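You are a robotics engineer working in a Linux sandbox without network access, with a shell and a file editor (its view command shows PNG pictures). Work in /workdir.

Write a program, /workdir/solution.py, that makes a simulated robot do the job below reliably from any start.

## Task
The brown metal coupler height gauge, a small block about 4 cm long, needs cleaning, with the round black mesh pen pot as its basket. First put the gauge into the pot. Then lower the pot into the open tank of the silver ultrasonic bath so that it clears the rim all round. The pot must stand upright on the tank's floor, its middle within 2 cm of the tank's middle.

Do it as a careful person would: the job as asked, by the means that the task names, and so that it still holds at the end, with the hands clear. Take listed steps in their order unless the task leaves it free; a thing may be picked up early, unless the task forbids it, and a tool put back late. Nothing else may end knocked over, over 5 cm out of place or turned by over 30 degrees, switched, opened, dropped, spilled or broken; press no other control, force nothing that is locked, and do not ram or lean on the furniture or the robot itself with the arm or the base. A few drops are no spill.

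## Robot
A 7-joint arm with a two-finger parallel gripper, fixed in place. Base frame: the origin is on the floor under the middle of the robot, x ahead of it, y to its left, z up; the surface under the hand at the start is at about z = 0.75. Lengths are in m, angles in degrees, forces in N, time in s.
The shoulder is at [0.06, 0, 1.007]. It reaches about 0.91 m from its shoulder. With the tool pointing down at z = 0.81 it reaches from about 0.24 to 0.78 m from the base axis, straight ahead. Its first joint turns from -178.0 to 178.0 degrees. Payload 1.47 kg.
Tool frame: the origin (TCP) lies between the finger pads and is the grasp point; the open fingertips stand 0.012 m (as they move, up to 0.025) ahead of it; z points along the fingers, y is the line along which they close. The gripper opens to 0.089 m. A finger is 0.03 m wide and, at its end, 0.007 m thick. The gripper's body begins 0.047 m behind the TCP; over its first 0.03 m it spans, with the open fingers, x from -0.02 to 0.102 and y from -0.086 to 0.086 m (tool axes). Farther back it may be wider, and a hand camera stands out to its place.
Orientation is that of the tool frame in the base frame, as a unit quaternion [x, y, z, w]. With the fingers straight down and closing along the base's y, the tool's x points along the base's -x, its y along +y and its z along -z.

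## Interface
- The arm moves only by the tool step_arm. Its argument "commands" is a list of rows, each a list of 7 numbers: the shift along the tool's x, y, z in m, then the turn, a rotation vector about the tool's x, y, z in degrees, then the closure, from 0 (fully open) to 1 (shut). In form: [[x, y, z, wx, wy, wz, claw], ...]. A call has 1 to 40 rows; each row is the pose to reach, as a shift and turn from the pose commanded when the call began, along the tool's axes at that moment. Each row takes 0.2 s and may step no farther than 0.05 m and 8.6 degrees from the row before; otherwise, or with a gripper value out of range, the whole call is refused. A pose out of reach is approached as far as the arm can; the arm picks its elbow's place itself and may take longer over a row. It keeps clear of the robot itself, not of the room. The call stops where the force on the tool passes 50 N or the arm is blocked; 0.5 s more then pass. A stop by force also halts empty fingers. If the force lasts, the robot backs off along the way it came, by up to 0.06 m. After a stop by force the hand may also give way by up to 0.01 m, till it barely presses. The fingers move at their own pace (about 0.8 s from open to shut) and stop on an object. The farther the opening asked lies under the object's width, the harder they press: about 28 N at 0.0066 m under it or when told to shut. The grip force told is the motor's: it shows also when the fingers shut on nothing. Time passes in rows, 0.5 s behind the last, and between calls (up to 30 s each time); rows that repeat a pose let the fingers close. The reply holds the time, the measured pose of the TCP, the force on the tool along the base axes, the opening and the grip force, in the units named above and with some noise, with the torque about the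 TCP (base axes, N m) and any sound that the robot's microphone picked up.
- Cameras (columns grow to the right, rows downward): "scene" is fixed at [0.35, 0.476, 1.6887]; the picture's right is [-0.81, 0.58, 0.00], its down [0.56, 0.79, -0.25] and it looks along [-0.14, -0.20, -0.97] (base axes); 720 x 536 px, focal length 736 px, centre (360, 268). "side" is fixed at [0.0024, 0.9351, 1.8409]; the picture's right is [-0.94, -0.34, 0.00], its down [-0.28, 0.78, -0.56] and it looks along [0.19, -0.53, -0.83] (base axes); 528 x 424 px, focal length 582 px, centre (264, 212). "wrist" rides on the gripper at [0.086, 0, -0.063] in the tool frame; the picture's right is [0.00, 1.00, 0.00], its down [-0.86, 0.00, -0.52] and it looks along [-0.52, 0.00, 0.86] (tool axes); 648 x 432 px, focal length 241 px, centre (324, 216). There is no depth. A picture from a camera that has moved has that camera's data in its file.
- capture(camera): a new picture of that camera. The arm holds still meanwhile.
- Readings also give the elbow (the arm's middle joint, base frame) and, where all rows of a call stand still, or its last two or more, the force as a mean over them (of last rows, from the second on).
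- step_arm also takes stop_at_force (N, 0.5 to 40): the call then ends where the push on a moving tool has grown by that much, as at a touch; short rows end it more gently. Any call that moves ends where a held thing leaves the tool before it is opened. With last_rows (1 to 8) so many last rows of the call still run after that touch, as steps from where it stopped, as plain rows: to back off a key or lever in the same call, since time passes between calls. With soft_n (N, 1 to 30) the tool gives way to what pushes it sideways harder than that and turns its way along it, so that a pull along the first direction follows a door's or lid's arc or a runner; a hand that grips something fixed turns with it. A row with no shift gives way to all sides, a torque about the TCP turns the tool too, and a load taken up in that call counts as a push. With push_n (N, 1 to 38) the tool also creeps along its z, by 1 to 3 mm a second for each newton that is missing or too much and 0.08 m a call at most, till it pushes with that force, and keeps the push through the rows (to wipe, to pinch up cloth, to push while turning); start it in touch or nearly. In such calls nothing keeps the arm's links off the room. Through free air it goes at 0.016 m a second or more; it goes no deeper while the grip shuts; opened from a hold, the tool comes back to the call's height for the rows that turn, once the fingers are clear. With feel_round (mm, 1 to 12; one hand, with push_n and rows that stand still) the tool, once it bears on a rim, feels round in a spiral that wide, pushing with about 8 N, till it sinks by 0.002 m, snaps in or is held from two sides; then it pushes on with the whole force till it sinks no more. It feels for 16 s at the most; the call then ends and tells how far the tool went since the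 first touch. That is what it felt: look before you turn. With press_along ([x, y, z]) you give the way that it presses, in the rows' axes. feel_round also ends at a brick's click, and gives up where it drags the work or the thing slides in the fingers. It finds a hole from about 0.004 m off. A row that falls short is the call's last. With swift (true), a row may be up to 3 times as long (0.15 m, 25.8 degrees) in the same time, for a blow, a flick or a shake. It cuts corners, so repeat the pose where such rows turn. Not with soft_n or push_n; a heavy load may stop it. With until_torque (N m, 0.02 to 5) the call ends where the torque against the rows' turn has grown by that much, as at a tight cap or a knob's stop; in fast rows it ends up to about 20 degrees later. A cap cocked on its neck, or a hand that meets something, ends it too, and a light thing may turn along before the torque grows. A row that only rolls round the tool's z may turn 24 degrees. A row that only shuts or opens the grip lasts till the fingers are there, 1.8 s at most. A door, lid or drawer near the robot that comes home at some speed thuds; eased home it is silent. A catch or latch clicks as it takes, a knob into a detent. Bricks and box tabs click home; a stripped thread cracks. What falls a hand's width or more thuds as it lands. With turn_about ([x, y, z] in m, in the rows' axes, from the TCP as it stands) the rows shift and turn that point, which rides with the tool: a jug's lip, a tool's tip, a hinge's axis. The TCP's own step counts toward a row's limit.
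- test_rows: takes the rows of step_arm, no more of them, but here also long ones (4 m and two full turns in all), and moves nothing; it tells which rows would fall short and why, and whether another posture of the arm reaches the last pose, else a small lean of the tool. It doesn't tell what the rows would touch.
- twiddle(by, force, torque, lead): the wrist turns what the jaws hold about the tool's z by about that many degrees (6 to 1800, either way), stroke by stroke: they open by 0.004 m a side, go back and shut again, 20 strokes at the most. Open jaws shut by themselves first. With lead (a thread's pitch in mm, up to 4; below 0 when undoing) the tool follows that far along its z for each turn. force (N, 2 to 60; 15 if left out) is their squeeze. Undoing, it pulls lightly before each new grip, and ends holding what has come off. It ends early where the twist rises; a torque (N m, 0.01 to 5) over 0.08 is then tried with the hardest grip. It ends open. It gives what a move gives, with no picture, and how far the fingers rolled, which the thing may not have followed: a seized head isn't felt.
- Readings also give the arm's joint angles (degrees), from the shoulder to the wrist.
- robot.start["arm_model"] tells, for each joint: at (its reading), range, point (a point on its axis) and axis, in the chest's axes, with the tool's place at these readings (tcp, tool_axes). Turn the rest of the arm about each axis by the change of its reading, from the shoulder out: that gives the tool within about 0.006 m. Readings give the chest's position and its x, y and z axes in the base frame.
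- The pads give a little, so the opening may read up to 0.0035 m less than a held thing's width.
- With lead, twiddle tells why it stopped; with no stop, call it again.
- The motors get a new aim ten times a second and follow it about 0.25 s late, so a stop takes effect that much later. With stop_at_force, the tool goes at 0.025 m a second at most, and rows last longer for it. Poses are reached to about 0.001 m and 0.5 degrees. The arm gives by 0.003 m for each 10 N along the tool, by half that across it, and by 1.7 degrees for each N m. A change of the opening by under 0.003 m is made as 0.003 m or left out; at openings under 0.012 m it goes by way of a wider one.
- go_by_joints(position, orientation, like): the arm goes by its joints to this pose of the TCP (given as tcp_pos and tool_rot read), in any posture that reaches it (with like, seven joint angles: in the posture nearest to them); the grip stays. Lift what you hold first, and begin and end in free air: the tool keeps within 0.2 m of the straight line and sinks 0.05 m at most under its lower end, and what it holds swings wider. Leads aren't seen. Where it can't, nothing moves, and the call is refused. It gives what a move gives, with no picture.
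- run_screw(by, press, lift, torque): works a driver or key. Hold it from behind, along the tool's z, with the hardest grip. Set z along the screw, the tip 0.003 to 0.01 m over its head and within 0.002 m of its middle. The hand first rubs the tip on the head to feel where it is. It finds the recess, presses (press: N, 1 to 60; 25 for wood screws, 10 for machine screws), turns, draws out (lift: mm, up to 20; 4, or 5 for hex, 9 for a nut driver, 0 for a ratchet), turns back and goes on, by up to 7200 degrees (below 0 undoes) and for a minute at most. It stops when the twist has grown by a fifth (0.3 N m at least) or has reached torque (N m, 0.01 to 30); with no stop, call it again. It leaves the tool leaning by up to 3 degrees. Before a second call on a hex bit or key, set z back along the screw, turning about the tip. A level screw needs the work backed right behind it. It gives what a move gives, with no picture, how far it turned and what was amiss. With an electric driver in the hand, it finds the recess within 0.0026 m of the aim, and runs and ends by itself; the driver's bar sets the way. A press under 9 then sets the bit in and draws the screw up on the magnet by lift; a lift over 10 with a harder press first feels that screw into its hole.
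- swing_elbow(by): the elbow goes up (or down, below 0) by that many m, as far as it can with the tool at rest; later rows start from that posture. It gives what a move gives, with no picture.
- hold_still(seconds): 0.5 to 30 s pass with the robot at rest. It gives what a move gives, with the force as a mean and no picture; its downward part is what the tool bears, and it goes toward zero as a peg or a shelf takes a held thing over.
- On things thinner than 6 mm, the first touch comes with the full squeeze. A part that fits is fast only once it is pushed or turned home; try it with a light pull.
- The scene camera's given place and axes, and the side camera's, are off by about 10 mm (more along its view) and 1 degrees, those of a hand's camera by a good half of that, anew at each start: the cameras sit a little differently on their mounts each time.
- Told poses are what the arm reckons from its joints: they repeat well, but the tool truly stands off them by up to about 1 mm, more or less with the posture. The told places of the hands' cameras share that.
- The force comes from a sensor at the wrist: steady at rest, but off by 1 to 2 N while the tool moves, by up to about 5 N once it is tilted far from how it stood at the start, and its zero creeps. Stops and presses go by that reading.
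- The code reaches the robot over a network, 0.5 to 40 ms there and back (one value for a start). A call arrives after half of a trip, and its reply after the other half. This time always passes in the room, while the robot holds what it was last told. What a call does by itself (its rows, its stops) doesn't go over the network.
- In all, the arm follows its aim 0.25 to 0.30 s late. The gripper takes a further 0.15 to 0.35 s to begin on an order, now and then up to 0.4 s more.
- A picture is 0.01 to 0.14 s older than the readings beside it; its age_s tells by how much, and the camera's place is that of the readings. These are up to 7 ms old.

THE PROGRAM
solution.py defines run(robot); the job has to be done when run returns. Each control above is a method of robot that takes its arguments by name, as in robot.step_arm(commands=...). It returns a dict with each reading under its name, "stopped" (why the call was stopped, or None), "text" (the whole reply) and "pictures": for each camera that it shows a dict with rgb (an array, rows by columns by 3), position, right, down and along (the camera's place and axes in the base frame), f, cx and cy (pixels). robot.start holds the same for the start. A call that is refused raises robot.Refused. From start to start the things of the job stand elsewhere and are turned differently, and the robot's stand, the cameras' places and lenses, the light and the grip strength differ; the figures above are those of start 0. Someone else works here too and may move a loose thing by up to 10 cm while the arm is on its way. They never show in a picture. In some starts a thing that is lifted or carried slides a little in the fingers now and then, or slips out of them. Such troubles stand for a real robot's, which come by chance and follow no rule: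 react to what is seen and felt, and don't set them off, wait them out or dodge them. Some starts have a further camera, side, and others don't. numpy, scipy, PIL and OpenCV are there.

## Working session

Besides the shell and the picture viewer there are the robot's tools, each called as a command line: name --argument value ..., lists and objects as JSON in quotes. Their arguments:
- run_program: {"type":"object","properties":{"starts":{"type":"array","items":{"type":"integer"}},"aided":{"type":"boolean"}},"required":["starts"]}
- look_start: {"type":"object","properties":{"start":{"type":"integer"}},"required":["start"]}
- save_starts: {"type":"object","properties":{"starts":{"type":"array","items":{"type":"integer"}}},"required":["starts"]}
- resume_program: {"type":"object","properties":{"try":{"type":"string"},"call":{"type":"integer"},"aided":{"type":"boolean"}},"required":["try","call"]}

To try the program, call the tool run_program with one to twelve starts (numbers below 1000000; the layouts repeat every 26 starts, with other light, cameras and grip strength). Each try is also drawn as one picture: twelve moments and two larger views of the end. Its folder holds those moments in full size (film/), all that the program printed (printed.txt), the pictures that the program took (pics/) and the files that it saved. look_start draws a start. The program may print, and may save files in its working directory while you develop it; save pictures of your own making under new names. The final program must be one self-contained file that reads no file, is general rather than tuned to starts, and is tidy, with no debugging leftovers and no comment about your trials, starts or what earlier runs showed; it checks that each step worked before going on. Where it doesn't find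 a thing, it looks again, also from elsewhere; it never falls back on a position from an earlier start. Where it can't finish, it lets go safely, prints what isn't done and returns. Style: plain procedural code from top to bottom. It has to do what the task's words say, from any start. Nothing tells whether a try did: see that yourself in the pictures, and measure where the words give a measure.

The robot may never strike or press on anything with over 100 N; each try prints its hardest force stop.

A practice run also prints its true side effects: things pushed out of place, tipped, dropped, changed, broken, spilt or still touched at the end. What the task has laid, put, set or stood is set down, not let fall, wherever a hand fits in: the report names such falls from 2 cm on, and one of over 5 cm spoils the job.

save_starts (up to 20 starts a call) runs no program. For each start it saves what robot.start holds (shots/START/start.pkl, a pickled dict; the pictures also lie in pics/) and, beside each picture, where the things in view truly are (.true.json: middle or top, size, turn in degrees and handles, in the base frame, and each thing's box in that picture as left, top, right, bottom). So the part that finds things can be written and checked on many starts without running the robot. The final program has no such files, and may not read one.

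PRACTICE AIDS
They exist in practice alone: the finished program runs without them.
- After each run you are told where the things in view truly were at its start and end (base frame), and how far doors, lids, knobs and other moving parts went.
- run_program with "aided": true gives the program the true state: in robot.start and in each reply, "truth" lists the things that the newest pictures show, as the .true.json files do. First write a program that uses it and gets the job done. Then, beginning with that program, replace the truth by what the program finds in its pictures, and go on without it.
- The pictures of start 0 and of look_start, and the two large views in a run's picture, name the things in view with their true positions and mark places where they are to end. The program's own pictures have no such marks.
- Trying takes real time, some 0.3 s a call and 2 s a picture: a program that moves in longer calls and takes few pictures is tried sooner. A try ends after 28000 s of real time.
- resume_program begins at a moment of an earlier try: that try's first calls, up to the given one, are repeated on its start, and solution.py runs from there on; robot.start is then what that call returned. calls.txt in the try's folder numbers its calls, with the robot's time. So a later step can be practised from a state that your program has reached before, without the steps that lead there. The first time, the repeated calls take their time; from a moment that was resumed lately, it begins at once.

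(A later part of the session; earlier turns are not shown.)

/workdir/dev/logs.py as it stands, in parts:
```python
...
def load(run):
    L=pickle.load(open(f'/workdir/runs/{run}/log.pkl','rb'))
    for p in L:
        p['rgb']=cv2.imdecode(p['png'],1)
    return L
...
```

```bash
cd /workdir && sed -n 420,1075p solution.py | head -330
```

```text
def rays(view, pixels, mount=None):
    local = np.column_stack([(pixels - view["centre"]) / view["f"], np.ones(len(pixels))])
    return local / np.linalg.norm(local, axis=1, keepdims=True) @ camera(view, mount)[1]


def sample(image, pixels):
    """The image's values at these pixels, zero outside it."""
    flat = np.clip(pixels.reshape(-1, 2), -9, 9999).astype(np.float32)
    grid = np.resize(flat, (len(flat) // 1024 + 1, 1024, 2))
    values = cv2.remap(image, grid, None, cv2.INTER_LINEAR)
    return values.reshape(-1, *image.shape[2:])[:len(flat)].reshape(pixels.shape[:-1] + image.shape[2:])


def blank_out(mask, view, points):
    outline = cv2.convexHull(np.clip(project(view, points), -9999, 9999).astype(np.float32))
    cv2.fillConvexPoly(mask, np.round(outline).astype(np.int32), 0)


def make_view(picture):
    """A picture with its camera, its tones (lightness, warmth) and a mask of what the hand leaves free."""
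    rgb = np.asarray(picture["rgb"], np.float32)
    logs = np.log(cv2.GaussianBlur(rgb, (0, 0), 0.7) + 15)
    view = dict(rgb=rgb, tones=np.dstack([logs.mean(2), 1.5 * (logs[..., 0] - logs[..., 2])]),
                place=np.array(picture["position"]), f=picture["f"],
                axes=np.array([picture[name] for name in ("right", "down", "along")]),
                centre=np.array([picture["cx"], picture["cy"]]) - 0.5)
    free = np.ones(rgb.shape[:2], np.float32)
    for box in hand_boxes(state["opening"])[:-3]:
        blank_out(free, view, placed(box_points(box, 1), state["pose"])[0])
    view["free"] = cv2.erode(free, np.ones((17, 17)))
    return view


def look():
    return make_view(state["robot"].capture(camera="wrist")["pictures"]["wrist"])


def meeting_height(view_a, pixels_a, view_b, pixels_b):
    """The height at which the rays to matched spots pass nearest to one another."""
    ray_a, ray_b = rays(view_a, pixels_a), rays(view_b, pixels_b)
    normal = np.cross(ray_b, np.cross(ray_a, ray_b))
    reach = normal @ (view_b["place"] - view_a["place"]) / ((normal * ray_a).sum(1) + 1e-12)
    return view_a["place"][2] + reach * ray_a[:, 2]


def matched_pixels(views):
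    """For each pair of views, the pixels that show the same spots."""
    sift, found = cv2.SIFT_create(1500, contrastThreshold=0.015), []
    for view in views:
        grey = cv2.normalize(np.log(view["rgb"].mean(2) + 12), None, 0, 255, cv2.NORM_MINMAX, cv2.CV_8U)
        spots, looks = sift.detectAndCompute(grey, view["free"].astype(np.uint8))
        found.append((np.array([spot.pt for spot in spots]) - 0.25, looks))
    pairs = []
    for a in range(len(views)):
        for b in range(a):
            best = [(m.queryIdx, m.trainIdx) for m, n in cv2.BFMatcher().knnMatch(found[a][1], found[b][1], k=2)
                    if m.distance < 0.75 * n.distance]
            if best:
                first, second = np.array(best).T
                pair = views[a], found[a][0][first], views[b], found[b][0][second]
                good = (np.abs(ray_misses([pair], np.zeros(6))) < 20) & (np.abs(meeting_height(*pair) - TABLE) < 0.1)
                pairs.append((pair[0], pair[1][good], pair[2], pair[3][good]))
    return pairs


def ray_misses(pairs, mount):
    """By how many pixels the two rays to each matched spot miss one another."""
    misses = []
    for view_a, pixels_a, view_b, pixels_b in pairs:
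        ray_a, ray_b = rays(view_a, pixels_a, mount), rays(view_b, pixels_b, mount)
        base = camera(view_b, mount)[0] - camera(view_a, mount)[0]
        across_a, across_b = np.cross(base, ray_a), np.cross(base, ray_b)
        misses.append(view_a["f"] * (across_a * ray_b).sum(1) / np.sqrt((across_a ** 2 + across_b ** 2).sum(1)))
    return np.concatenate(misses)


def calibrate(views):
    """Find the camera's seat on its mount at which the views agree best."""
    pairs, spread = matched_pixels(views), np.array([0.006] * 3 + [0.012] * 3)
    mount = np.zeros(6)
    for scale in (3.0, 1.0, 0.4):
        mount = least_squares(lambda m: np.concatenate([ray_misses(pairs, m), 0.2 * m / spread]), mount,
                              loss="cauchy", f_scale=scale, x_scale=spread).x
    state["mount"] = mount


# ---------------------------------------------------------------- finding things

def laid_out(points, guesses):
    """A thing's points in the base frame, for each guess (x, y, yaw) at its place."""
    guesses = np.atleast_2d(guesses)
    turns = Rotation.from_rotvec(np.radians(guesses[:, 2:]) * [0, 0, 1]).as_matrix()
    return points @ turns.transpose(0, 2, 1) + guesses[:, None] * [1, 1, 0]


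def ring_edge(radius, z, count, x=0.0):
    """An edge is a pair: points on it, and level unit vectors across it."""
    return circle(radius, z, count) + [x, 0, 0], circle(1, 0, count)


def straight_edges(lines, count):
    """Edges (x0, y0, x1, y1, z) and their mirror images in y; the vectors point to their right."""
    points, across = [], []
    for x0, y0, x1, y1, z in lines:
        right = np.array([y1 - y0, x0 - x1, 0]) / np.hypot(x1 - x0, y1 - y0)
        for mirror in ([1, 1, 1], [1, -1, 1]):
            points.append(np.linspace([x0, y0, z], [x1, y1, z], count) * mirror)
            across.append(np.tile(right * mirror, (count, 1)))
    return np.vstack(points), np.vstack(across)


def probe(views, points, offsets, guesses, measure):
    """For each guess, the mean over all views of a measure of the tones round each of the points."""
    places = laid_out(np.vstack([points + offset for offset in offsets]), guesses)
    total, seen = 0, 0.15 * len(points)
    for view in views:
        pixels = project(view, places)
        free = np.min(np.split(sample(view["free"], pixels), len(offsets), axis=1), 0)
        total = total + (free * measure(*np.split(sample(view["tones"], pixels), len(offsets), axis=1))).sum(1)
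        seen = seen + free.sum(1)
    return total / seen


def lighter_outside(views, edge, gap, guesses):
    """From -1 to 1, how surely the side that the edge's vectors point to is the lighter one."""
    return probe(views, edge[0], [gap * edge[1], -gap * edge[1]], guesses,
                 lambda outside, inside: np.tanh((outside - inside)[..., 0] / 0.35))


def edge_shows(views, edge, gap, guesses):
    """From 0 to 1, by how much more the tones change across the edge than along it."""
    def change(first, second):
        return np.tanh(np.linalg.norm(first - second, axis=-1) / 0.3)

    across, along = gap * edge[1], gap * np.cross(edge[1], [0, 0, 1])
    return np.maximum(probe(views, edge[0], [across, -across, along, -along], guesses,
                            lambda a, b, c, d: change(a, b) - change(c, d)), 0)


def search(score, middle, steps, counts):
    """The best guess on a grid round the middle, and its score."""
    axes = [at + step * np.arange(-count, count + 1) for at, step, count in zip(middle, steps, counts)]
    guesses = np.stack(np.meshgrid(*axes), -1).reshape(-1, 3)
    scores = np.concatenate([score(part) for part in np.array_split(guesses, len(guesses) // 2000 + 1)])
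    return guesses[scores.argmax()], scores.max()


def find_bath(views, near, within):
    """The bath's place, by its light rim round the dark tank; or None."""
    def score(gap, count):
        x, y = TANK_HALF
        edge = straight_edges([(x, 0.1 * y, x, 0.85 * y, BATH_TOP), (-x, 0.85 * y, -x, 0.1 * y, BATH_TOP),
                               (0.75 * x, y, -0.75 * x, y, BATH_TOP)], count)
        return lambda guesses: lighter_outside(views, edge, gap, guesses)

    count = int(within / 0.014)
    bath, _ = search(score(0.013, 3), [*near[:2], 0], (0.014, 0.014, 7), (count, count, 13))
    for gap in (0.005, 0.002):
        bath, fit = search(score(gap, 8), bath, (gap / 2, gap / 2, gap * 250), (5, 5, 4))
    return bath if fit > 0.4 else None


def find_pot(views, near, within, foot=TABLE):
    """The upright pot's place and the height of its foot, by its base and the rim above it; or None."""
    def score(gap, count):
        top = foot + POT_HEIGHT - 0.002
        base = ring_edge(POT_RADIUS - 0.001, foot + 0.004, count)
        rim = np.hstack([ring_edge(POT_RADIUS, top, count), ring_edge(POT_RADIUS - 0.0032, top, count)])
        return lambda guesses: np.sqrt(edge_shows(views, base, gap, guesses) * edge_shows(views, rim, 0.75 * gap, guesses))

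    count = int(within / 0.003)
    pot, _ = search(score(0.003, 20), [*near[:2], 0], (0.003, 0.003, 0), (count, count, 0))
    pot, fit = search(score(0.002, 60), pot, (0.0005, 0.0005, 0), (8, 8, 0))
    return np.array([*pot[:2], foot]) if fit > 0.3 else None


def pot_outline(pot):
    return np.vstack([circle(POT_RADIUS + 0.002, z, 16) for z in (0, POT_HEIGHT)]) + pot


def on_its_side(points):
    """Points of a pot at the origin as they lie once it has fallen, its mouth towards +x."""
    return points[:, ::-1] * [1, 1, -1] + [-POT_HEIGHT / 2, 0, TABLE + POT_RADIUS]


def find_fallen_pot(views, near, within):
    """The place of the pot lying on its side, whichever way round, by its dark shape; or None."""
    def score(gap, count):
        arc = circle(POT_RADIUS, POT_HEIGHT / 2, 2 * count + 2)[1:count + 1]
        flank = np.linspace([POT_RADIUS - 0.001, 0, -0.04], [POT_RADIUS - 0.001, 0, 0.04], count)
        outline = np.vstack([arc, -arc, flank, -flank])

        def darker_inside(guesses):
            middle = guesses * [1, 1, 0] + [0, 0, TABLE + POT_RADIUS]
            axis = laid_out(np.eye(3)[:1], guesses * [0, 0, 1])[:, 0]
            total, seen = 0, 0.15 * len(outline)
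            for view in views:
                sight = middle - view["place"]
                side = np.cross(axis, sight) / np.linalg.norm(np.cross(axis, sight), axis=1, keepdims=True)
                bulge = np.cross(axis, side) * np.sign((axis * sight).sum(1, keepdims=True))
                shape = outline @ np.stack([side, bulge, axis], 1)
                outer, inner = (project(view, middle[:, None] + size * shape) for size in (1 + gap, 1 - gap))
                free = sample(view["free"], outer) * sample(view["free"], inner)
                step = (sample(view["tones"], outer) - sample(view["tones"], inner))[..., 0]
                total, seen = total + (free * np.tanh(step / 0.35)).sum(1), seen + free.sum(1)
            return total / seen
        return darker_inside

    count = int(within / 0.004)
    pot, _ = search(score(0.1, 4), [*near[:2], 0], (0.004, 0.004, 10), (count, count, 9))
    pot, fit = search(score(0.06, 12), pot, (0.001, 0.001, 2), (5, 5, 5))
    return pot if fit > 0.54 else None


def refine_fallen_pot(view, fallen):
    """The fallen pot's place as seen from close above, turned towards its mouth; None if no mesh shows there.
    The band round its base is broader than its rim, and the table shows through its mouth."""
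    def arcs(heights):
        return on_its_side(np.vstack([circle(POT_RADIUS, z, 64)[22:43] for z in heights]))

    along, aside = np.array([[1.0, 0, 0]]), np.array([[0, 0.0015, 0]])
    mesh = probe([view], arcs(np.linspace(0.02, 0.08, 13)), [0, aside, -aside], fallen,
                 lambda middle, left, right: np.tanh(abs(2 * middle - left - right) / 0.3)[..., 0])[0]
    places = laid_out(np.linspace(-0.01, 0.01, 41)[:, None] * along, fallen)[0]
    guesses = np.vstack([places + [0, 0, fallen[2] + flip] for flip in (0, 180)])
    bands = edge_shows([view], (arcs([0, 0.010, POT_HEIGHT - 0.007, POT_HEIGHT]), along), 0.001, guesses)
    see_through = probe([view], on_its_side(circle(0.012, POT_HEIGHT - 0.003, 24)), [0, 0.03 * along], guesses,
                        lambda mouth, beyond: np.tanh(mouth - beyond)[..., 0])
    return guesses[np.argmax(bands + 0.15 * see_through)] if mesh > 0.38 else None


def table_map(views, near, within, z=TABLE + 0.006):
    """The table from above: the cells' places and their colours, NaN where no view shows them."""
    axis = np.arange(-within, within + CELL / 2, CELL)
    places = np.stack(np.meshgrid(near[0] + axis, near[1] + axis, [z], indexing="ij"), -1)[:, :, 0]
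    bath = laid_out(box_points((-0.092, 0.090, -0.137, 0.137, TABLE, BATH_TOP), 1), state["bath"])[0]
    layers = []
    for view in views:
        free, pixels = view["free"].copy(), project(view, places)
        blank_out(free, view, bath)
        if state["pot"] is not None:
            blank_out(free, view, pot_outline(state["pot"]))
        layers.append(np.where(sample(free, pixels)[..., None] > 0.99, sample(view["rgb"], pixels), np.nan))
    return places, np.ma.median(np.ma.masked_invalid(layers), axis=0).filled(np.nan)


def smoothed(image, cells):
    """A blur that leaves out what is not known."""
    known = np.isfinite(image).astype(np.float32)
    blur = cv2.GaussianBlur(np.nan_to_num(image).astype(np.float32), (0, 0), cells)
    return np.where(known > 0, blur / np.maximum(cv2.GaussianBlur(known, (0, 0), cells), 1e-6), np.nan)


def island(image, share):
    """By how much each spot of a map stands out above this share of a gauge-sized ring round it."""
    padded = np.pad(smoothed(image, 1.2), 13, constant_values=9)
    ring = np.array([np.roll(padded, shift, (0, 1))[13:-13, 13:-13]
                     for shift in np.round(circle(13, 0, 16)[:, :2]).astype(int)])
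    known = np.isfinite(ring).sum(0)
    level = np.take_along_axis(np.sort(ring, axis=0), (share * known[None]).astype(int), 0)[0]
    return (known >= 8) * np.nan_to_num(smoothed(image, 2.5) - level).clip(0)


def olive_spots(places, colours):
    """For each cell of a table map, how much it looks like a small olive thing on the redder wood.
    On the bare table it may look all black, and half of what is round it may be the yellow baseboard."""
    red, green, blue = smoothed(colours, 0.8).transpose(2, 0, 1)
    hue, depth = (2 * green - red - blue) / (red + 15), table_depths(places)[1]
    greener = island(hue, np.where(depth > -0.01, 0.55, 0.82)) * (smoothed(hue, 2.5) < 0.25)
    darker = island(-np.log(green + 15), 0.82) * (depth > 0)
    duller = island(-np.log(np.maximum(red - green, 0) + 8), 0.82)
    return np.sqrt((greener + darker / 30) * duller) * (clearance(places[:, :, None], with_pot=False) > 0.004)


def fit_gauge(views, spot, gap):
    """The gauge's place and yaw near the spot, by the edges of its foot and column and its light screw; and the fit."""
    sides = straight_edges([(-0.012, 0.011, 0.006, 0.011, TABLE + 0.003), (-0.010, 0.005, 0.010, 0.005, TABLE + 0.011),
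                            (0.010, 0.005, 0.019, 0.005, TABLE + 0.002)], 7)
    ends = straight_edges([(x, 0.0065, x, 0.010, TABLE + 0.003) for x in (-0.014, 0.008)], 2)
    edges, screw = np.hstack([sides, ends]), ring_edge(0.0028, TABLE + 0.0125, 8, x=-0.0105)

    def score(guesses):
        return edge_shows(views, edges, gap, guesses) - 0.3 * lighter_outside(views, screw, 1.5 * gap, guesses)

    gauge, _ = search(score, [*spot[:2], 0], (0.0015, 0.0015, 8), (6, 6, 22))
    return search(score, gauge, (0.0005, 0.0005, 1.5), (3, 3, 5))


def find_gauge(views, places, colours):
    """The gauge's place on the table, or None."""
    olive, best, best_score = olive_spots(places, colours), None, 0.024
    for _ in range(6):
        spot, strength = places[np.unravel_index(olive.argmax(), olive.shape)], olive.max()
        olive[np.linalg.norm(places - spot, axis=-1) < 0.025] = 0
        gauge, fit = fit_gauge(views, spot, 0.002)
        score = (min(strength, 0.22) - 0.07) * (fit - 0.1)
        if score > best_score:
            best, best_score = gauge, score
    return best


def pot_holds_gauge(view, pot):
    """Whether something light and warm in colour lies on the pot's black floor."""
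    axis = np.arange(-0.032, 0.0325, 0.001)
    floor = np.stack(np.meshgrid(axis, axis, [0.008]), -1)[:, :, 0]
    shade = sample(view["rgb"], project(view, floor + pot)) @ [1.0, 1.0, -1.0] + 15
    shade[np.linalg.norm(floor[..., :2], axis=-1) > 0.031] = np.nan
    return np.nanmax(smoothed(shade, 1.2) / smoothed(shade, 8)) > 1.34


def find_bottle(views, near):
    """The wash bottle's place, by its yellow cap; or None."""
    places, colours = table_map(views, near, 0.34, TABLE + 0.158)
    red, green, blue = colours.transpose(2, 0, 1)
    yellow = np.nan_to_num(smoothed((np.minimum(red, green) - blue) / (red + 40), 5))
    return places[np.unravel_index(yellow.argmax(), yellow.shape)][:2] if yellow.max() > 0.38 else None


def depth_inside(mask):
    inside, outside = (cv2.distanceTransform(np.pad(part, 1), cv2.DIST_L2, 5) for part in (mask, 1 - mask))
    return CELL * (inside - outside)[1:-1, 1:-1]


def bare_map(places, colours):
    """The map for table_depths. Bare table is what looks like the wood before the bath and joins on to it;
    it ends beside the bath."""
    red, green, blue = smoothed(colours, 1.5).transpose(2, 0, 1)
    looks = np.dstack([np.log(green + 15) / 8, (red - green) / (red + 15), (green - blue) / (red + 15)])
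    local = in_bath_frame(places[..., :2])
```

```bash
cd /workdir && sed -n 750,1075p solution.py
```

```text
    front = np.isfinite(red) & (outside_rectangle(local + [0.16, 0], [0.04, BATH_HALF[1]]) < 0)
    wood = np.linalg.norm(looks - np.median(looks[front], axis=0), axis=-1) < 0.085
    if state["fallen"] is not None:
        wood |= np.linalg.norm(places[..., :2] - state["fallen"][:2], axis=-1) < 0.07
    wood &= local[..., 1] > -BATH_HALF[1] - 0.01
    _, patches = cv2.connectedComponents(cv2.morphologyEx(wood.astype(np.uint8), cv2.MORPH_OPEN, np.ones((7, 7))))
    bare = np.uint8(np.isin(patches, patches[front]) & (patches > 0))
    filled = cv2.morphologyEx(bare, cv2.MORPH_CLOSE, cv2.getStructuringElement(cv2.MORPH_ELLIPSE, (45, 45)))
    return places, np.dstack([depth_inside(bare), depth_inside(filled)])


# ---------------------------------------------------------------- looking round

def survey(middle):
    """Pictures of the bench from six sides."""
    rise(SAFE_HEIGHT)
    set_fingers(NARROW_OPENING)
    views = []
    for x, y, z, turn, pitch in SURVEY:
        place = [middle[0] + x, middle[1] + y, z]
        move(make_pose(place, bearing(place) - turn, pitch), 0.04)
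        views.append(look())
        straighten_arm()
    return views


def locate(with_gauge):
    """Survey the bench, from elsewhere if need be, until the bath, the pot and, if asked, the gauge are found."""
    for shift in SURVEY_SHIFTS:
        middle = BENCH + shift
        views = survey(middle)
        if not state["mount"].any():
            calibrate(views)
        state.update(bath=find_bath(views, middle, 0.3), pot=None, fallen=None, gauge=None)
        if state["bath"] is None:
            continue
        state["pot"] = find_pot(views, middle, 0.3)
        if state["pot"] is None:
            state["fallen"] = find_fallen_pot(views, middle, 0.26)
        places, colours = table_map(views, middle, 0.3)
        state.update({"bottle": find_bottle(views, middle), "bare map": bare_map(places, colours)})
        state["gauge"] = find_gauge(views, places, colours)
        if state["pot"] is None and state["fallen"] is None:
            state["pot"] = np.array([*state["bath"][:2], TANK_FLOOR])
            if look_into_pot() is None:
                continue
        if state["gauge"] is not None or state["fallen"] is not None or not with_gauge:
            return True
    return False


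def look_into_pot():
    """Find the pot anew from straight above; that view, or None if the pot is not there."""
    for _ in range(3):
        pot = state["pot"]
        pose, room = viewing_pose(pot + [0, 0, POT_HEIGHT + 0.18])
        if room < 0.005:
            break
        state["pot"], view = (pot, look()) if travel(pose) else (None, None)
        if view is not None:
            state["pot"] = find_pot([view], pot, 0.11, pot[2])
        if state["pot"] is None:
            state["failed poses"].append(pose)
            break
        if np.linalg.norm(state["pot"] - pot) < 0.012:
            return view
    state["pot"] = None
    return None


def pot_is_still_there():
    """Look from close by, and refine the pot's place if so."""
    seen = find_pot([look()], state["pot"], 0.012, state["pot"][2])
    if seen is None or np.linalg.norm(seen - state["pot"]) > 0.007:
        return False
    state["pot"] = (state["pot"] + seen) / 2
    return True


def gauge_is_still_there(gauge):
    return fit_gauge([look()], gauge, 0.0012)[1] > 0.3


# ---------------------------------------------------------------- handling

def lower_to(pose, slack):
    """Creep down to the pose. Where something is met more than the slack above it, go back up and tell so."""
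    start = state["pose"]
    if feel_towards(pose) or state["pose"][2] < pose[2] + slack:
        return True
    state["failed poses"].append(pose)
    move(start, 0.01)
    return False


def close_on(pose, least):
    """Creep down to the pose and grip a thing at least this wide; else open again, go back up and tell so."""
    start, opening = state["pose"], state["opening"]
    if not lower_to(pose, 0.004):
        return False
    if grip(least):
        return True
    state["failed poses"].append(pose)
    set_fingers(opening)
    move(start, 0.01)
    return False


def still_held():
    return grip(0.004)


def set_down(pose, load, opening):
    """Carry the load to the pose, lower it until it stands and let go; False if it was lost or found no stand.
    It may have slid down in the fingers, so a somewhat early touch counts if it is felt a second time."""
    clear, deepest = max(pose[2] + 0.07, OVER_POT), raised(pose, -0.012)
    if not travel(raised(pose, max(0.04, OVER_POT - pose[2])), load, lowest=clear):
        return False
    stands = not feel_towards(deepest)
    if stands and state["pose"][2] > pose[2] + 0.006:
        stands = state["pose"][2] < pose[2] + 0.045 and not feel_towards(deepest)
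    if stands:
        set_fingers(opening)
    rise(clear)
    return stands


def let_go():
    """Lower whatever is held onto what is under it, and free the hand."""
    if still_held():
        feel_towards(raised(state["pose"], TABLE + 0.02 - state["pose"][2]))
        set_fingers(state["opening"] + 0.011)


def put_down(load, opening, *poses):
    """Set the load down at the first of these poses that serves, or else where it is."""
    if not any(set_down(pose, load, opening) or not still_held() for pose in poses if pose is not None):
        let_go()


def take_gauge(gauge, pose, opening):
    """Grip the gauge at this pose; False if it has gone or is not between the fingers."""
    open_fingers(opening)
    above = raised(backed(pose, 0.02), 0.025)
    return (travel(raised(above, 0.065)) and gauge_is_still_there(gauge)
            and lower_to(above, 0.002) and gauge_is_still_there(gauge) and close_on(pose, 0.005))


def release_in_pot():
    """Lower the held gauge into the pot as far as the hand fits and let go; False if it did not get there."""
    opening = state["opening"] + 0.007
    for _ in range(2):
        pose, room = release_pose(state["pot"], opening)
        if room < 0.003 or not travel(raised(pose, 0.07), GAUGE_IN_HAND):
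            break
        if pot_is_still_there():
            pose[:2] = state["pot"][:2]
            if not lower_to(pose, 0.01):
                break
            set_fingers(opening)
            rise(pose[2] + 0.08)
            return True
        if look_into_pot() is None:
            break
    return False


def drag_gauge_out(gauge):
    """Draw the gauge away from a wall under the shut fingertips; False if it is at none or they do not get to it."""
    pose, room = dragging_pose(gauge)
    if room < -0.004 or clearance(np.array([[*gauge[:2], TABLE]]), with_pot=False) > 0.03:
        return False
    open_fingers(0)
    if not (travel(backed(pose, 0.05)) and lower_to(raised(pose, 0.006), 0.004)):
        return False
    feel_towards(raised(pose, -0.006))
    start, outwards = state["pose"], np.pad(-pose[4:] / np.linalg.norm(pose[4:]), (0, 4))
    follow([start] * 8 + line(start, start + 0.028 * outwards, 0.002),
           push_n=6, press_along=rotation(start).inv().apply([0, 0, -1]).tolist())
    return True


def put_gauge_in_pot():
    """One step towards having the gauge in the pot. From a tight corner it is first brought into the open."""
    gauge, pot, opening = state["gauge"], state["pot"], NARROW_OPENING
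    state["gauge"] = None
    pose, room = narrow_grip(gauge)
    if room < 0.008:
        opening = WIDE_OPENING
        pose, room = fetching_grip(gauge)
    if (room < 0.007 or np.linalg.norm(pose[4:]) > 45) and drag_gauge_out(gauge):
        return
    if room < 0.005 and np.linalg.norm(pot[:2] - gauge[:2]) < 0.15:
        move_pot_aside(gauge)
    elif room > -0.002 and take_gauge(gauge, pose, opening):
        too_wide = state["opening"] > 0.026
        state["loaded"] = not too_wide and release_in_pot()
        if not state["loaded"] and still_held():
            grips = [swung(pose, gauge * [1, 1, 0], spin(yaw), 0) for yaw in range(0, 360, 30)]
            put_down(GAUGE_IN_HAND, opening, free_spot(grips, 0.03, pot), pose)


def take_pot():
    """Grip the pot; the grip's pose and the pot's outline in the tool frame, or None."""
    pose, room = pot_grip(state["pot"])
    if room < 0.003:
        return None
    open_fingers(FULL_OPENING)
    if not (travel(raised(pose, 0.068)) and pot_is_still_there()):
        state["failed poses"].append(pose)
        return None
    pose[:2] = state["pot"][:2]
    if not close_on(pose, 0.07):
        return None
    outline = rotation(pose).inv().apply(pot_outline(state["pot"]) - pose[:3])
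    state["pot"] = None
    return pose, outline


def move_pot_aside(gauge):
    """Stand the pot on bare table away from the gauge."""
    held = take_pot()
    if held is not None:
        pose, outline = held
        put_down(outline, FULL_OPENING, free_spot([pose * [0, 0, 1, 1, 1, 1]], 0.045, gauge), pose)


def stand_pot_up():
    """One step towards having the fallen pot upright. From a tight corner it is first laid in the open."""
    fallen, state["fallen"] = state["fallen"], None
    pose, room = viewing_pose(np.array([*fallen[:2], TABLE + 0.22]))
    fallen = refine_fallen_pot(look(), fallen) if room >= 0.005 and travel(pose) else None
    if fallen is None:
        return
    pose, room = fallen_grip(fallen)
    if room < 0.003:
        return
    open_fingers(FULL_OPENING)
    if not travel(backed(pose, 0.09)):
        state["failed poses"].append(pose)
    elif close_on(pose, 0.07):
        set_fingers(state["opening"] - 0.008)  # held by one end, it would swing in a light grip
        points = laid_out(on_its_side(pot_outline(np.zeros(3))), fallen)[0]
        back = spin(-fallen[2])
        if (back * rotation(pose)).apply([0, 0, 1])[0] < -0.5:
            height, turns = POT_HEIGHT / 2, [spin(yaw, pitch=-90) * back for yaw in range(0, 360, 20)]
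        else:
            height, turns = POT_RADIUS, [spin(state["bath"][2] - 90, roll) * back for roll in range(-30, 31, 15)]
        grips = [swung(pose, points.mean(0), turn, [0, 0, TABLE + height]) for turn in turns]
        spot = free_spot(grips, 0.05, state["gauge"])
        put_down(rotation(pose).inv().apply(points - pose[:3]), FULL_OPENING, spot, pose)


def lower_pot_into_tank():
    """One try at standing the pot in the middle of the tank, with the fingers along the tank's length."""
    foot = state["pot"][2]
    held = take_pot()
    if held is None:
        return
    pose, outline = held

    def in_tank():
        x, y, yaw = state["bath"]
        return make_pose([x, y, pose[2] - foot + TANK_FLOOR], yaw, (pose[4:] @ turn2(pose[3]))[0])

    ready = foot == TANK_FLOOR
    for _ in range(0 if ready else 3):
        if not travel(raised(in_tank(), BATH_TOP - TANK_FLOOR + 0.042), outline):
            break
        view = look()
        blank_out(view["free"], view, placed(outline, state["pose"])[0])
        bath = find_bath([view], state["bath"], 0.12)
        if bath is None:
            break
        ready, state["bath"] = np.linalg.norm(bath[:2] - state["bath"][:2]) < 0.01, bath
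        if ready:
            break
    state["seated"] = ready and set_down(in_tank(), outline, FULL_OPENING)
    if state["seated"]:
        state["pot"] = np.array([*state["bath"][:2], TANK_FLOOR])
    elif still_held():
        put_down(outline, FULL_OPENING, pose)


def do_job():
    """Look into the pot and take the step that is due, until all is done; what is amiss, or None.
    A gauge that was in the pot and shows neither there nor on the table still lies in the pot's shade."""
    for _ in range(ROUNDS):
        if state["pot"] is None and state["fallen"] is None and not locate(with_gauge=False):
            return "the bath or the pot was not found"
        if state["fallen"] is not None:
            stand_pot_up()
            continue
        view = look_into_pot()
        if view is None:
            continue
        if state["seated"] and np.linalg.norm(in_bath_frame(state["pot"][:2])) < 0.012:
            return None
        if pot_holds_gauge(view, state["pot"]):
            state.update(loaded=True, gauge=None)
        elif state["gauge"] is None and not locate(with_gauge=not state["loaded"]):
            return "the gauge was not found"
        if state["pot"] is None:
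            continue
        if state["gauge"] is None:
            lower_pot_into_tank()
        else:
            put_gauge_in_pot()
    return "too many tries failed"


def run(robot):
    state.update({"robot": robot, "claw": 0.0, "mount": np.zeros(6), "bath": None, "bottle": None, "pot": None,
                  "fallen": None, "gauge": None, "loaded": False, "seated": False, "failed poses": []})
    note(robot.start)
    try:
        amiss = do_job()
    except robot.Refused as refusal:
        amiss = f"a move was refused ({refusal})"
    if amiss is None:
        print("Done: the gauge is in the pot, and the pot stands in the middle of the tank.")
        return
    let_go()
    rise(SAFE_HEIGHT)
    first_step = "" if state["loaded"] else "the gauge is not in the pot, and "
    print(f"Not done: {first_step}the loaded pot does not stand in the middle of the tank; {amiss}.")
```

View /workdir/runs/054_start104/film.png

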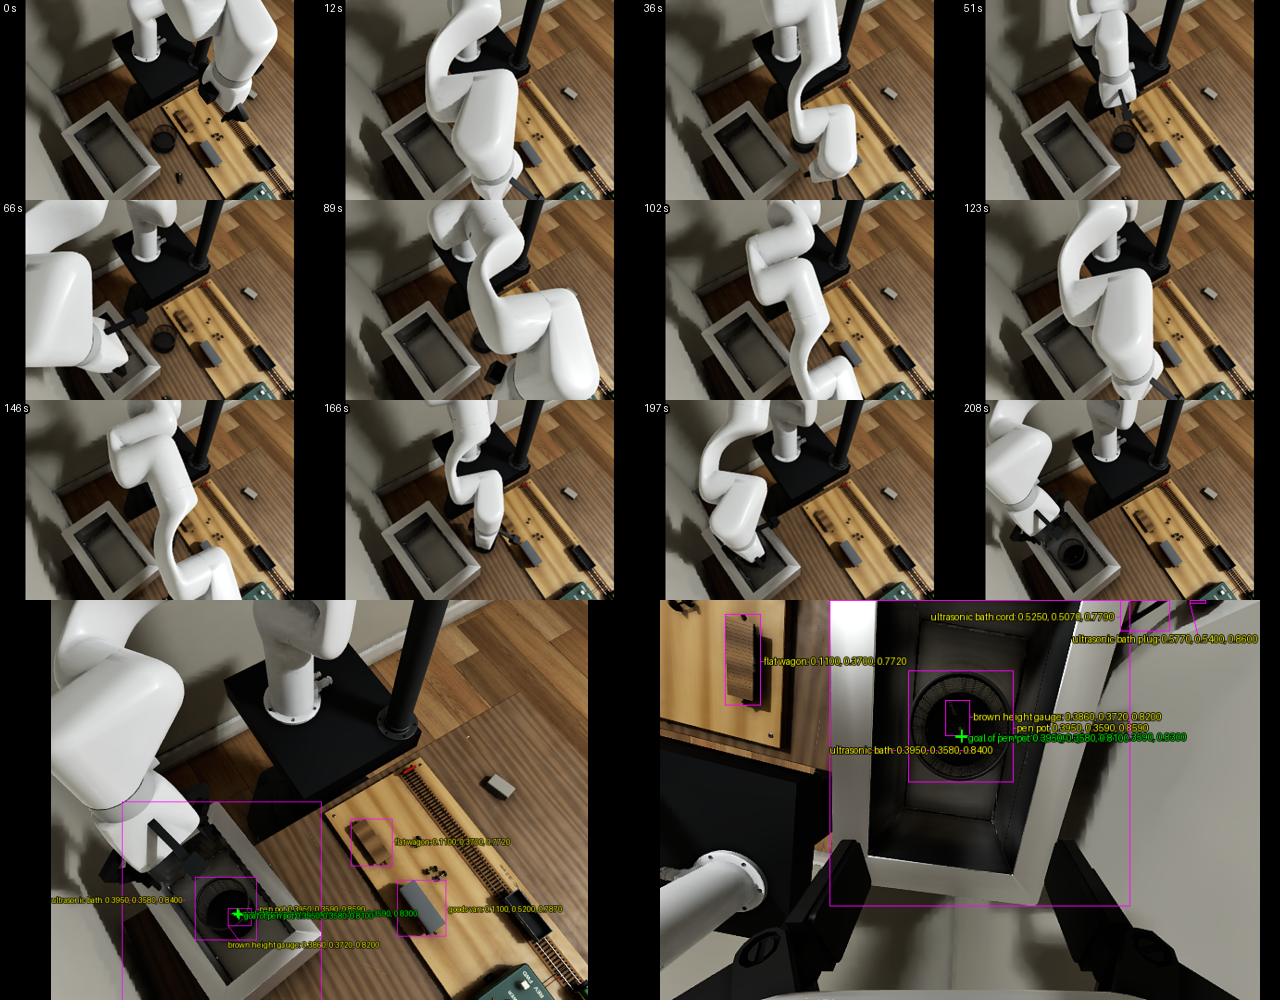

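View /workdir/runs/054_start105/film.png

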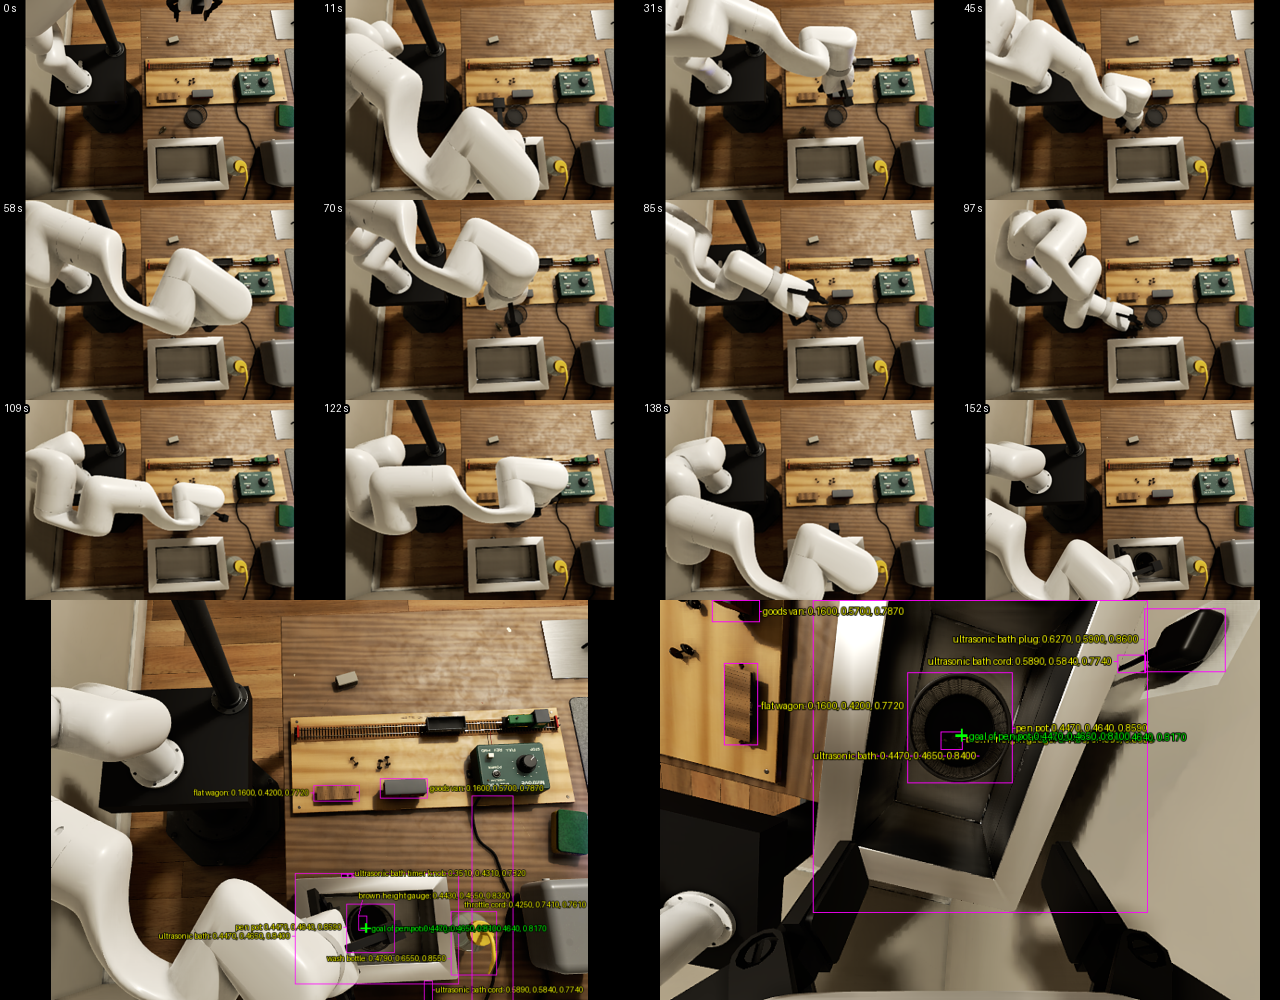

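View /workdir/runs/054_start106/film.png

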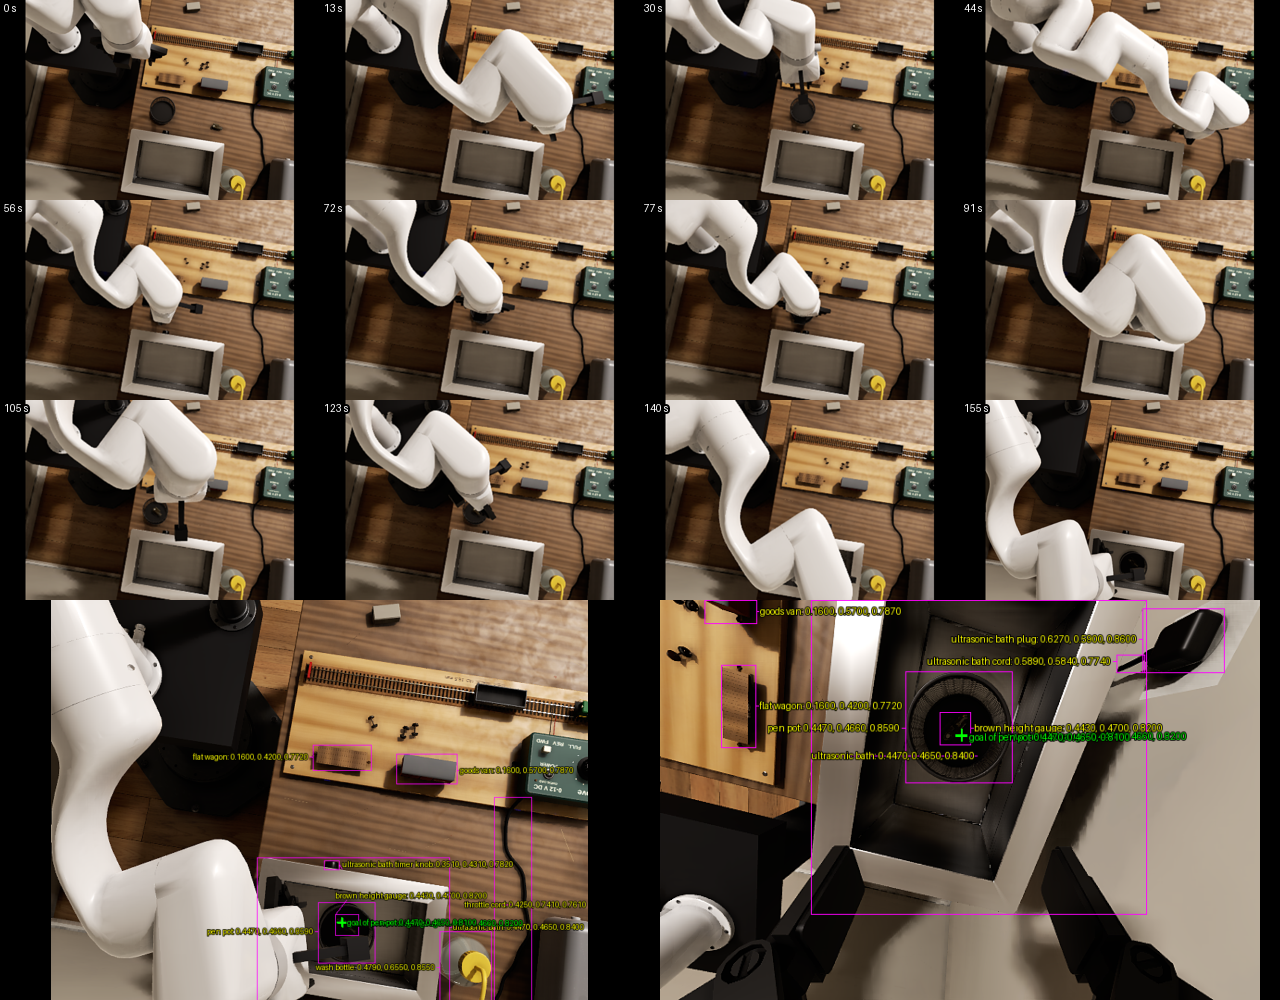

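View /workdir/runs/054_start108/film.png

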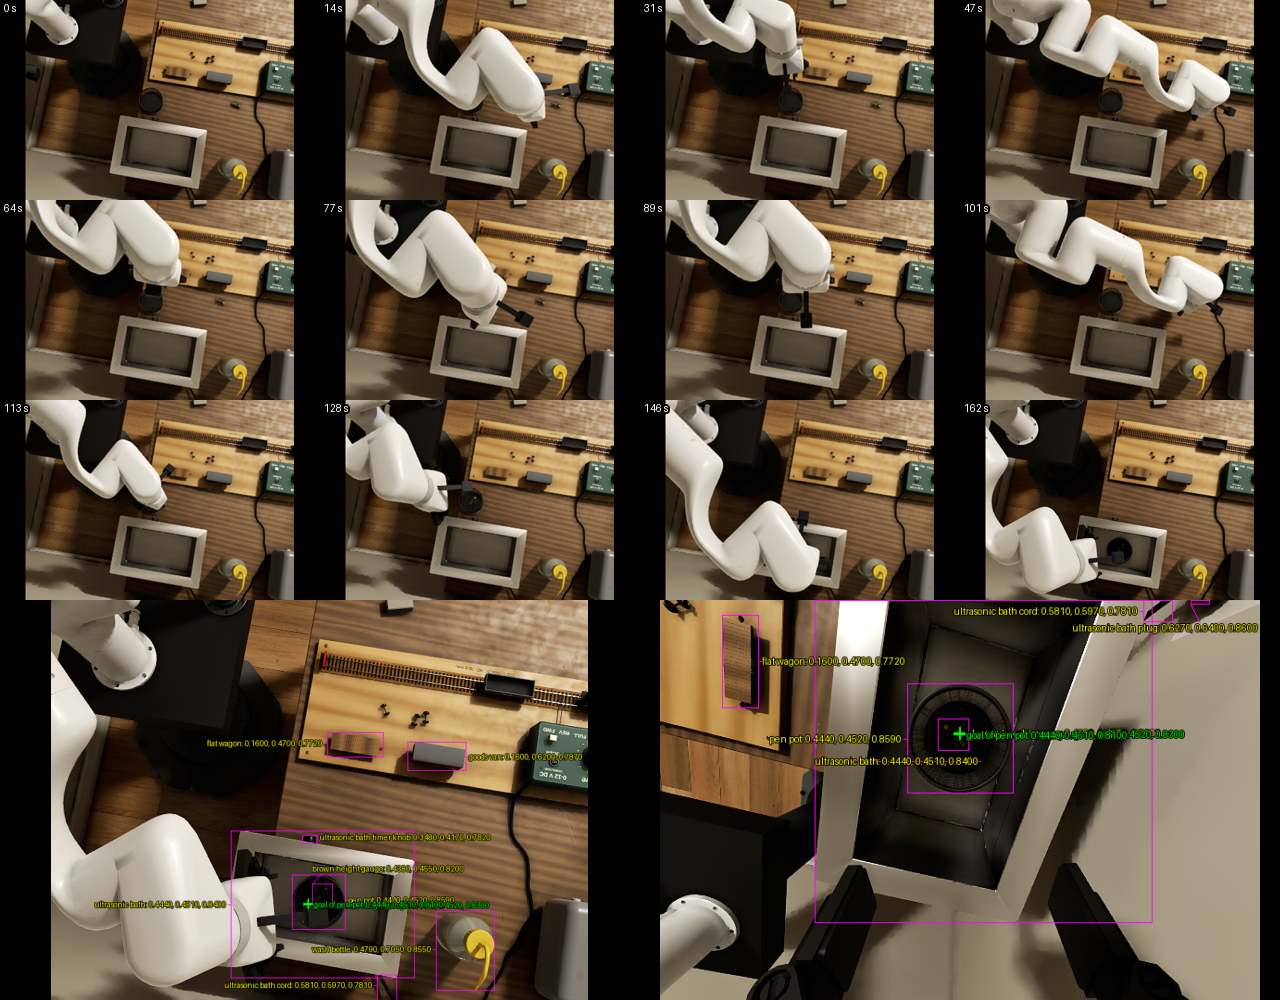

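```bash
cd /workdir && cat runs/054_start104/pics/004_wrist.json; echo; cat > /tmp/calls.py <<'E'
import sys,json,glob,os
for s in sys.argv[1:]:
    d=f'runs/054_start{s}'
    pics=sorted(glob.glob(d+'/pics/*_wrist.json'))[1:]
    k=0; prev=0; out=[]
    for l in open(d+'/calls.txt'):
        n,t,_,name=l.split()[:4]; t=float(t)
        if name=='capture':
            j=json.load(open(pics[k])); p=j['position']
            out.append(f'[{n} {os.path.basename(pics[k])[:3]} t{t:.0f} {p[0]:.2f},{p[1]:.2f},{p[2]:.2f}]\n'); k+=1
        else: out.append(f'{"J" if name!="step_arm" else ""}{t-prev:.1f}')
        prev=t
    txt=' '.join(out).split('\n')
    print('==',s); print('\n'.join(x for x in txt if float((x.split(',')[-1].rstrip(']') or 0) if ',' in x else 0)<1.12 or len(x.split('[')[0].split())>2))
E
python /tmp/calls.py 102 104 105 106 108
```

```text
{"position": [0.1742, 0.4199, 1.1632], "right": [-0.0114, 0.9999, -0.0008], "down": [0.8601, 0.0103, 0.51], "along": [0.51, 0.0051, -0.8602], "f": 240.9, "cx": 324.0, "cy": 216.0, "age_s": 0.026}
== 102
1.0 1.5 1.5 [4 004 t4 0.17,0.42,1.16]
 11.1 [16 020 t30 0.34,0.51,1.03]
 1.6 0.9 5.5 2.6 [21 026 t40 0.26,0.68,0.94]
 4.3 [23 029 t44 0.26,0.68,0.88]
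 5.0 [25 032 t50 0.34,0.51,1.03]
 2.2 0.9 4.4 [29 037 t57 0.17,0.42,1.16]
 7.6 1.0 5.5 3.6 [44 056 t89 0.26,0.71,0.94]
 4.2 [46 059 t93 0.26,0.71,0.88]
 3.3 1.9 1.5 5.1 [51 066 t105 0.26,0.51,0.96]
 4.3 1.4 1.7 5.0 [56 073 t118 0.34,0.51,1.03]
 1.5 1.9 5.1 [60 078 t126 0.25,0.51,0.95]
 4.1 1.9 1.4 3.3 2.0 1.1 1.6 1.5 [69 089 t143 0.17,0.42,1.16]
 12.9 [81 103 t170 0.50,0.52,1.09]
 1.6 0.9 5.6 2.1 [86 109 t180 0.17,0.48,1.16]
 13.8 [99 124 t209 0.30,0.37,0.97]
 2.0 1.9 5.0 5.3 2.1 0.9 1.1 1.6 1.9 2.9 1.6 4.3 [112 139 t240 0.17,0.42,1.16]
 13.3 [124 153 t268 0.50,0.52,1.09]
 1.7 0.9 5.5 3.2 [129 158 t279 0.17,0.48,1.16]
 14.1 [141 172 t307 0.30,0.37,0.97]
 2.0 1.8 4.9 5.4 1.8 0.9 1.2 5.6 1.3 5.9 1.4 1.8 2.5 1.8 4.3 [157 190 t350 0.17,0.42,1.16]
 13.3 [170 205 t379 0.30,0.66,0.97]
 2.1 1.7 5.5 2.2 5.3 2.1 1.4 1.3 2.4 1.7 2.5 1.6 5.5 5.5 1.4 [186 223 t421 0.17,0.42,1.16]
 9.9 [198 236 t446 0.31,0.64,1.03]
 1.4 1.8 5.5 3.3 [203 241 t458 0.22,0.64,0.96]
 4.4 1.8 1.0 5.7 2.0 [209 248 t473 0.41,0.51,1.11]
 3.2 2.9 1.3 1.5 5.0 [215 254 t486 0.50,0.52,1.09]

== 104
0.9 1.6 1.5 [4 004 t4 0.17,0.42,1.16]
 10.3 [16 020 t28 0.22,0.40,1.03]
 1.6 0.9 4.5 [20 025 t36 0.27,0.61,0.95]
 4.3 [22 027 t40 0.27,0.61,0.89]
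 3.3 1.5 1.3 1.7 3.4 [28 035 t51 0.22,0.39,1.03]
 2.2 1.0 4.9 [32 040 t59 0.17,0.42,1.16]
 7.4 0.9 5.5 2.6 [48 060 t92 0.24,0.65,0.92]
 4.2 [50 063 t96 0.24,0.65,0.86]
 3.3 1.5 0.9 1.2 1.3 4.2 [57 072 t108 0.22,0.39,1.03]
 2.2 1.6 2.9 [61 077 t115 0.17,0.42,1.16]
 7.9 0.9 5.6 2.5 [76 095 t146 0.24,0.66,0.93]
 4.3 [78 097 t150 0.24,0.66,0.86]
 3.2 1.5 1.5 5.1 [83 103 t162 0.16,0.46,0.96]
 4.3 1.3 1.6 2.9 [88 109 t172 0.22,0.40,1.03]
 1.5 1.9 4.9 [92 114 t180 0.13,0.39,0.96]
 4.1 2.1 0.9 5.5 1.1 [98 121 t194 0.31,0.35,1.11]
 3.1 2.9 1.6 1.5 5.3 [104 129 t208 0.39,0.36,1.09]

== 105
1.0 1.7 2.3 [4 005 t5 0.17,0.42,1.16]
 10.5 [17 021 t31 0.26,0.53,1.03]
 1.6 0.9 5.5 1.8 [22 027 t41 0.23,0.47,0.93]
 4.2 [24 030 t45 0.23,0.47,0.86]
 3.9 [26 032 t49 0.26,0.53,1.03]
 2.2 1.0 2.9 [30 037 t55 0.17,0.42,1.16]
 8.3 1.3 5.5 2.0 [45 057 t87 0.28,0.42,0.98]
 4.2 [47 060 t91 0.28,0.42,0.92]
 2.8 1.9 1.5 6.4 [52 067 t104 0.29,0.61,0.96]
 4.3 1.4 1.7 2.5 [57 073 t114 0.26,0.53,1.03]
 1.4 1.8 5.5 1.7 [62 080 t124 0.17,0.53,0.96]
 4.1 2.0 1.0 5.5 1.5 [68 088 t138 0.36,0.46,1.11]
 3.1 2.9 1.4 1.5 4.9 [74 095 t152 0.45,0.46,1.09]

== 106
1.0 2.0 1.5 [4 004 t5 0.17,0.42,1.16]
 11.1 [16 020 t30 0.28,0.41,1.03]
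 1.5 1.0 5.6 1.1 [21 026 t40 0.29,0.71,0.94]
 4.3 [23 029 t44 0.28,0.71,0.87]
 3.2 1.6 1.5 5.4 [28 036 t56 0.28,0.50,0.96]
 1.6 1.4 1.2 2.6 [33 042 t62 0.28,0.41,1.03]
 1.5 2.0 5.5 1.0 [38 048 t73 0.19,0.41,0.96]
 4.2 1.9 1.5 1.5 1.9 2.4 1.6 0.9 [47 059 t89 0.17,0.42,1.16]
 9.6 [60 076 t114 0.29,0.39,1.03]
 1.5 1.8 5.6 3.1 [65 082 t126 0.20,0.39,0.96]
 4.2 2.1 1.5 5.6 1.1 [71 090 t141 0.36,0.47,1.11]
 3.2 2.7 1.4 1.6 5.0 [77 097 t155 0.44,0.47,1.09]

== 108
1.0 1.8 2.7 [4 005 t6 0.17,0.42,1.16]
 11.5 [16 020 t32 0.28,0.39,1.03]
 1.5 1.0 5.1 [20 025 t39 0.26,0.78,0.96]
 4.4 [22 027 t44 0.26,0.78,0.90]
 3.2 1.6 1.6 1.8 4.5 [28 035 t56 0.29,0.39,1.03]
 2.2 1.0 5.0 [32 040 t64 0.18,0.42,1.16]
 8.1 1.0 5.6 1.1 [48 060 t96 0.27,0.73,0.95]
 4.3 [50 063 t101 0.27,0.73,0.89]
 3.3 1.5 1.0 5.6 1.2 [56 071 t113 0.21,0.44,0.96]
 4.4 1.4 1.8 3.7 [61 077 t124 0.28,0.39,1.03]
 1.6 1.7 5.2 [65 082 t133 0.20,0.39,0.96]
 4.4 2.0 1.5 5.6 1.2 [71 090 t148 0.36,0.45,1.11]
 3.2 3.2 1.3 1.6 5.0 [77 097 t162 0.45,0.45,1.09]
```

```bash
cd /workdir && python - <<'E'
from PIL import Image, ImageDraw
items=[('104','027'),('104','063'),('104','097'),('108','027'),('108','063'),('105','027'),('105','030'),('105','060'),('102','026'),('102','029'),('102','059'),('106','048')]
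W,H=432,288
sheet=Image.new('RGB',(W*3,H*4))
for i,(s,n) in enumerate(items):
    im=Image.open(f'runs/054_start{s}/pics/{n}_wrist.png').convert('RGB').crop((108,100,540,388))
    ImageDraw.Draw(im).text((5,5),f'{s} {n}',fill=(255,255,0))
    sheet.paste(im,((i%3)*W,(i//3)*H))
sheet.save('/tmp/sheet054.png')
E
```

```text
(no output)
```

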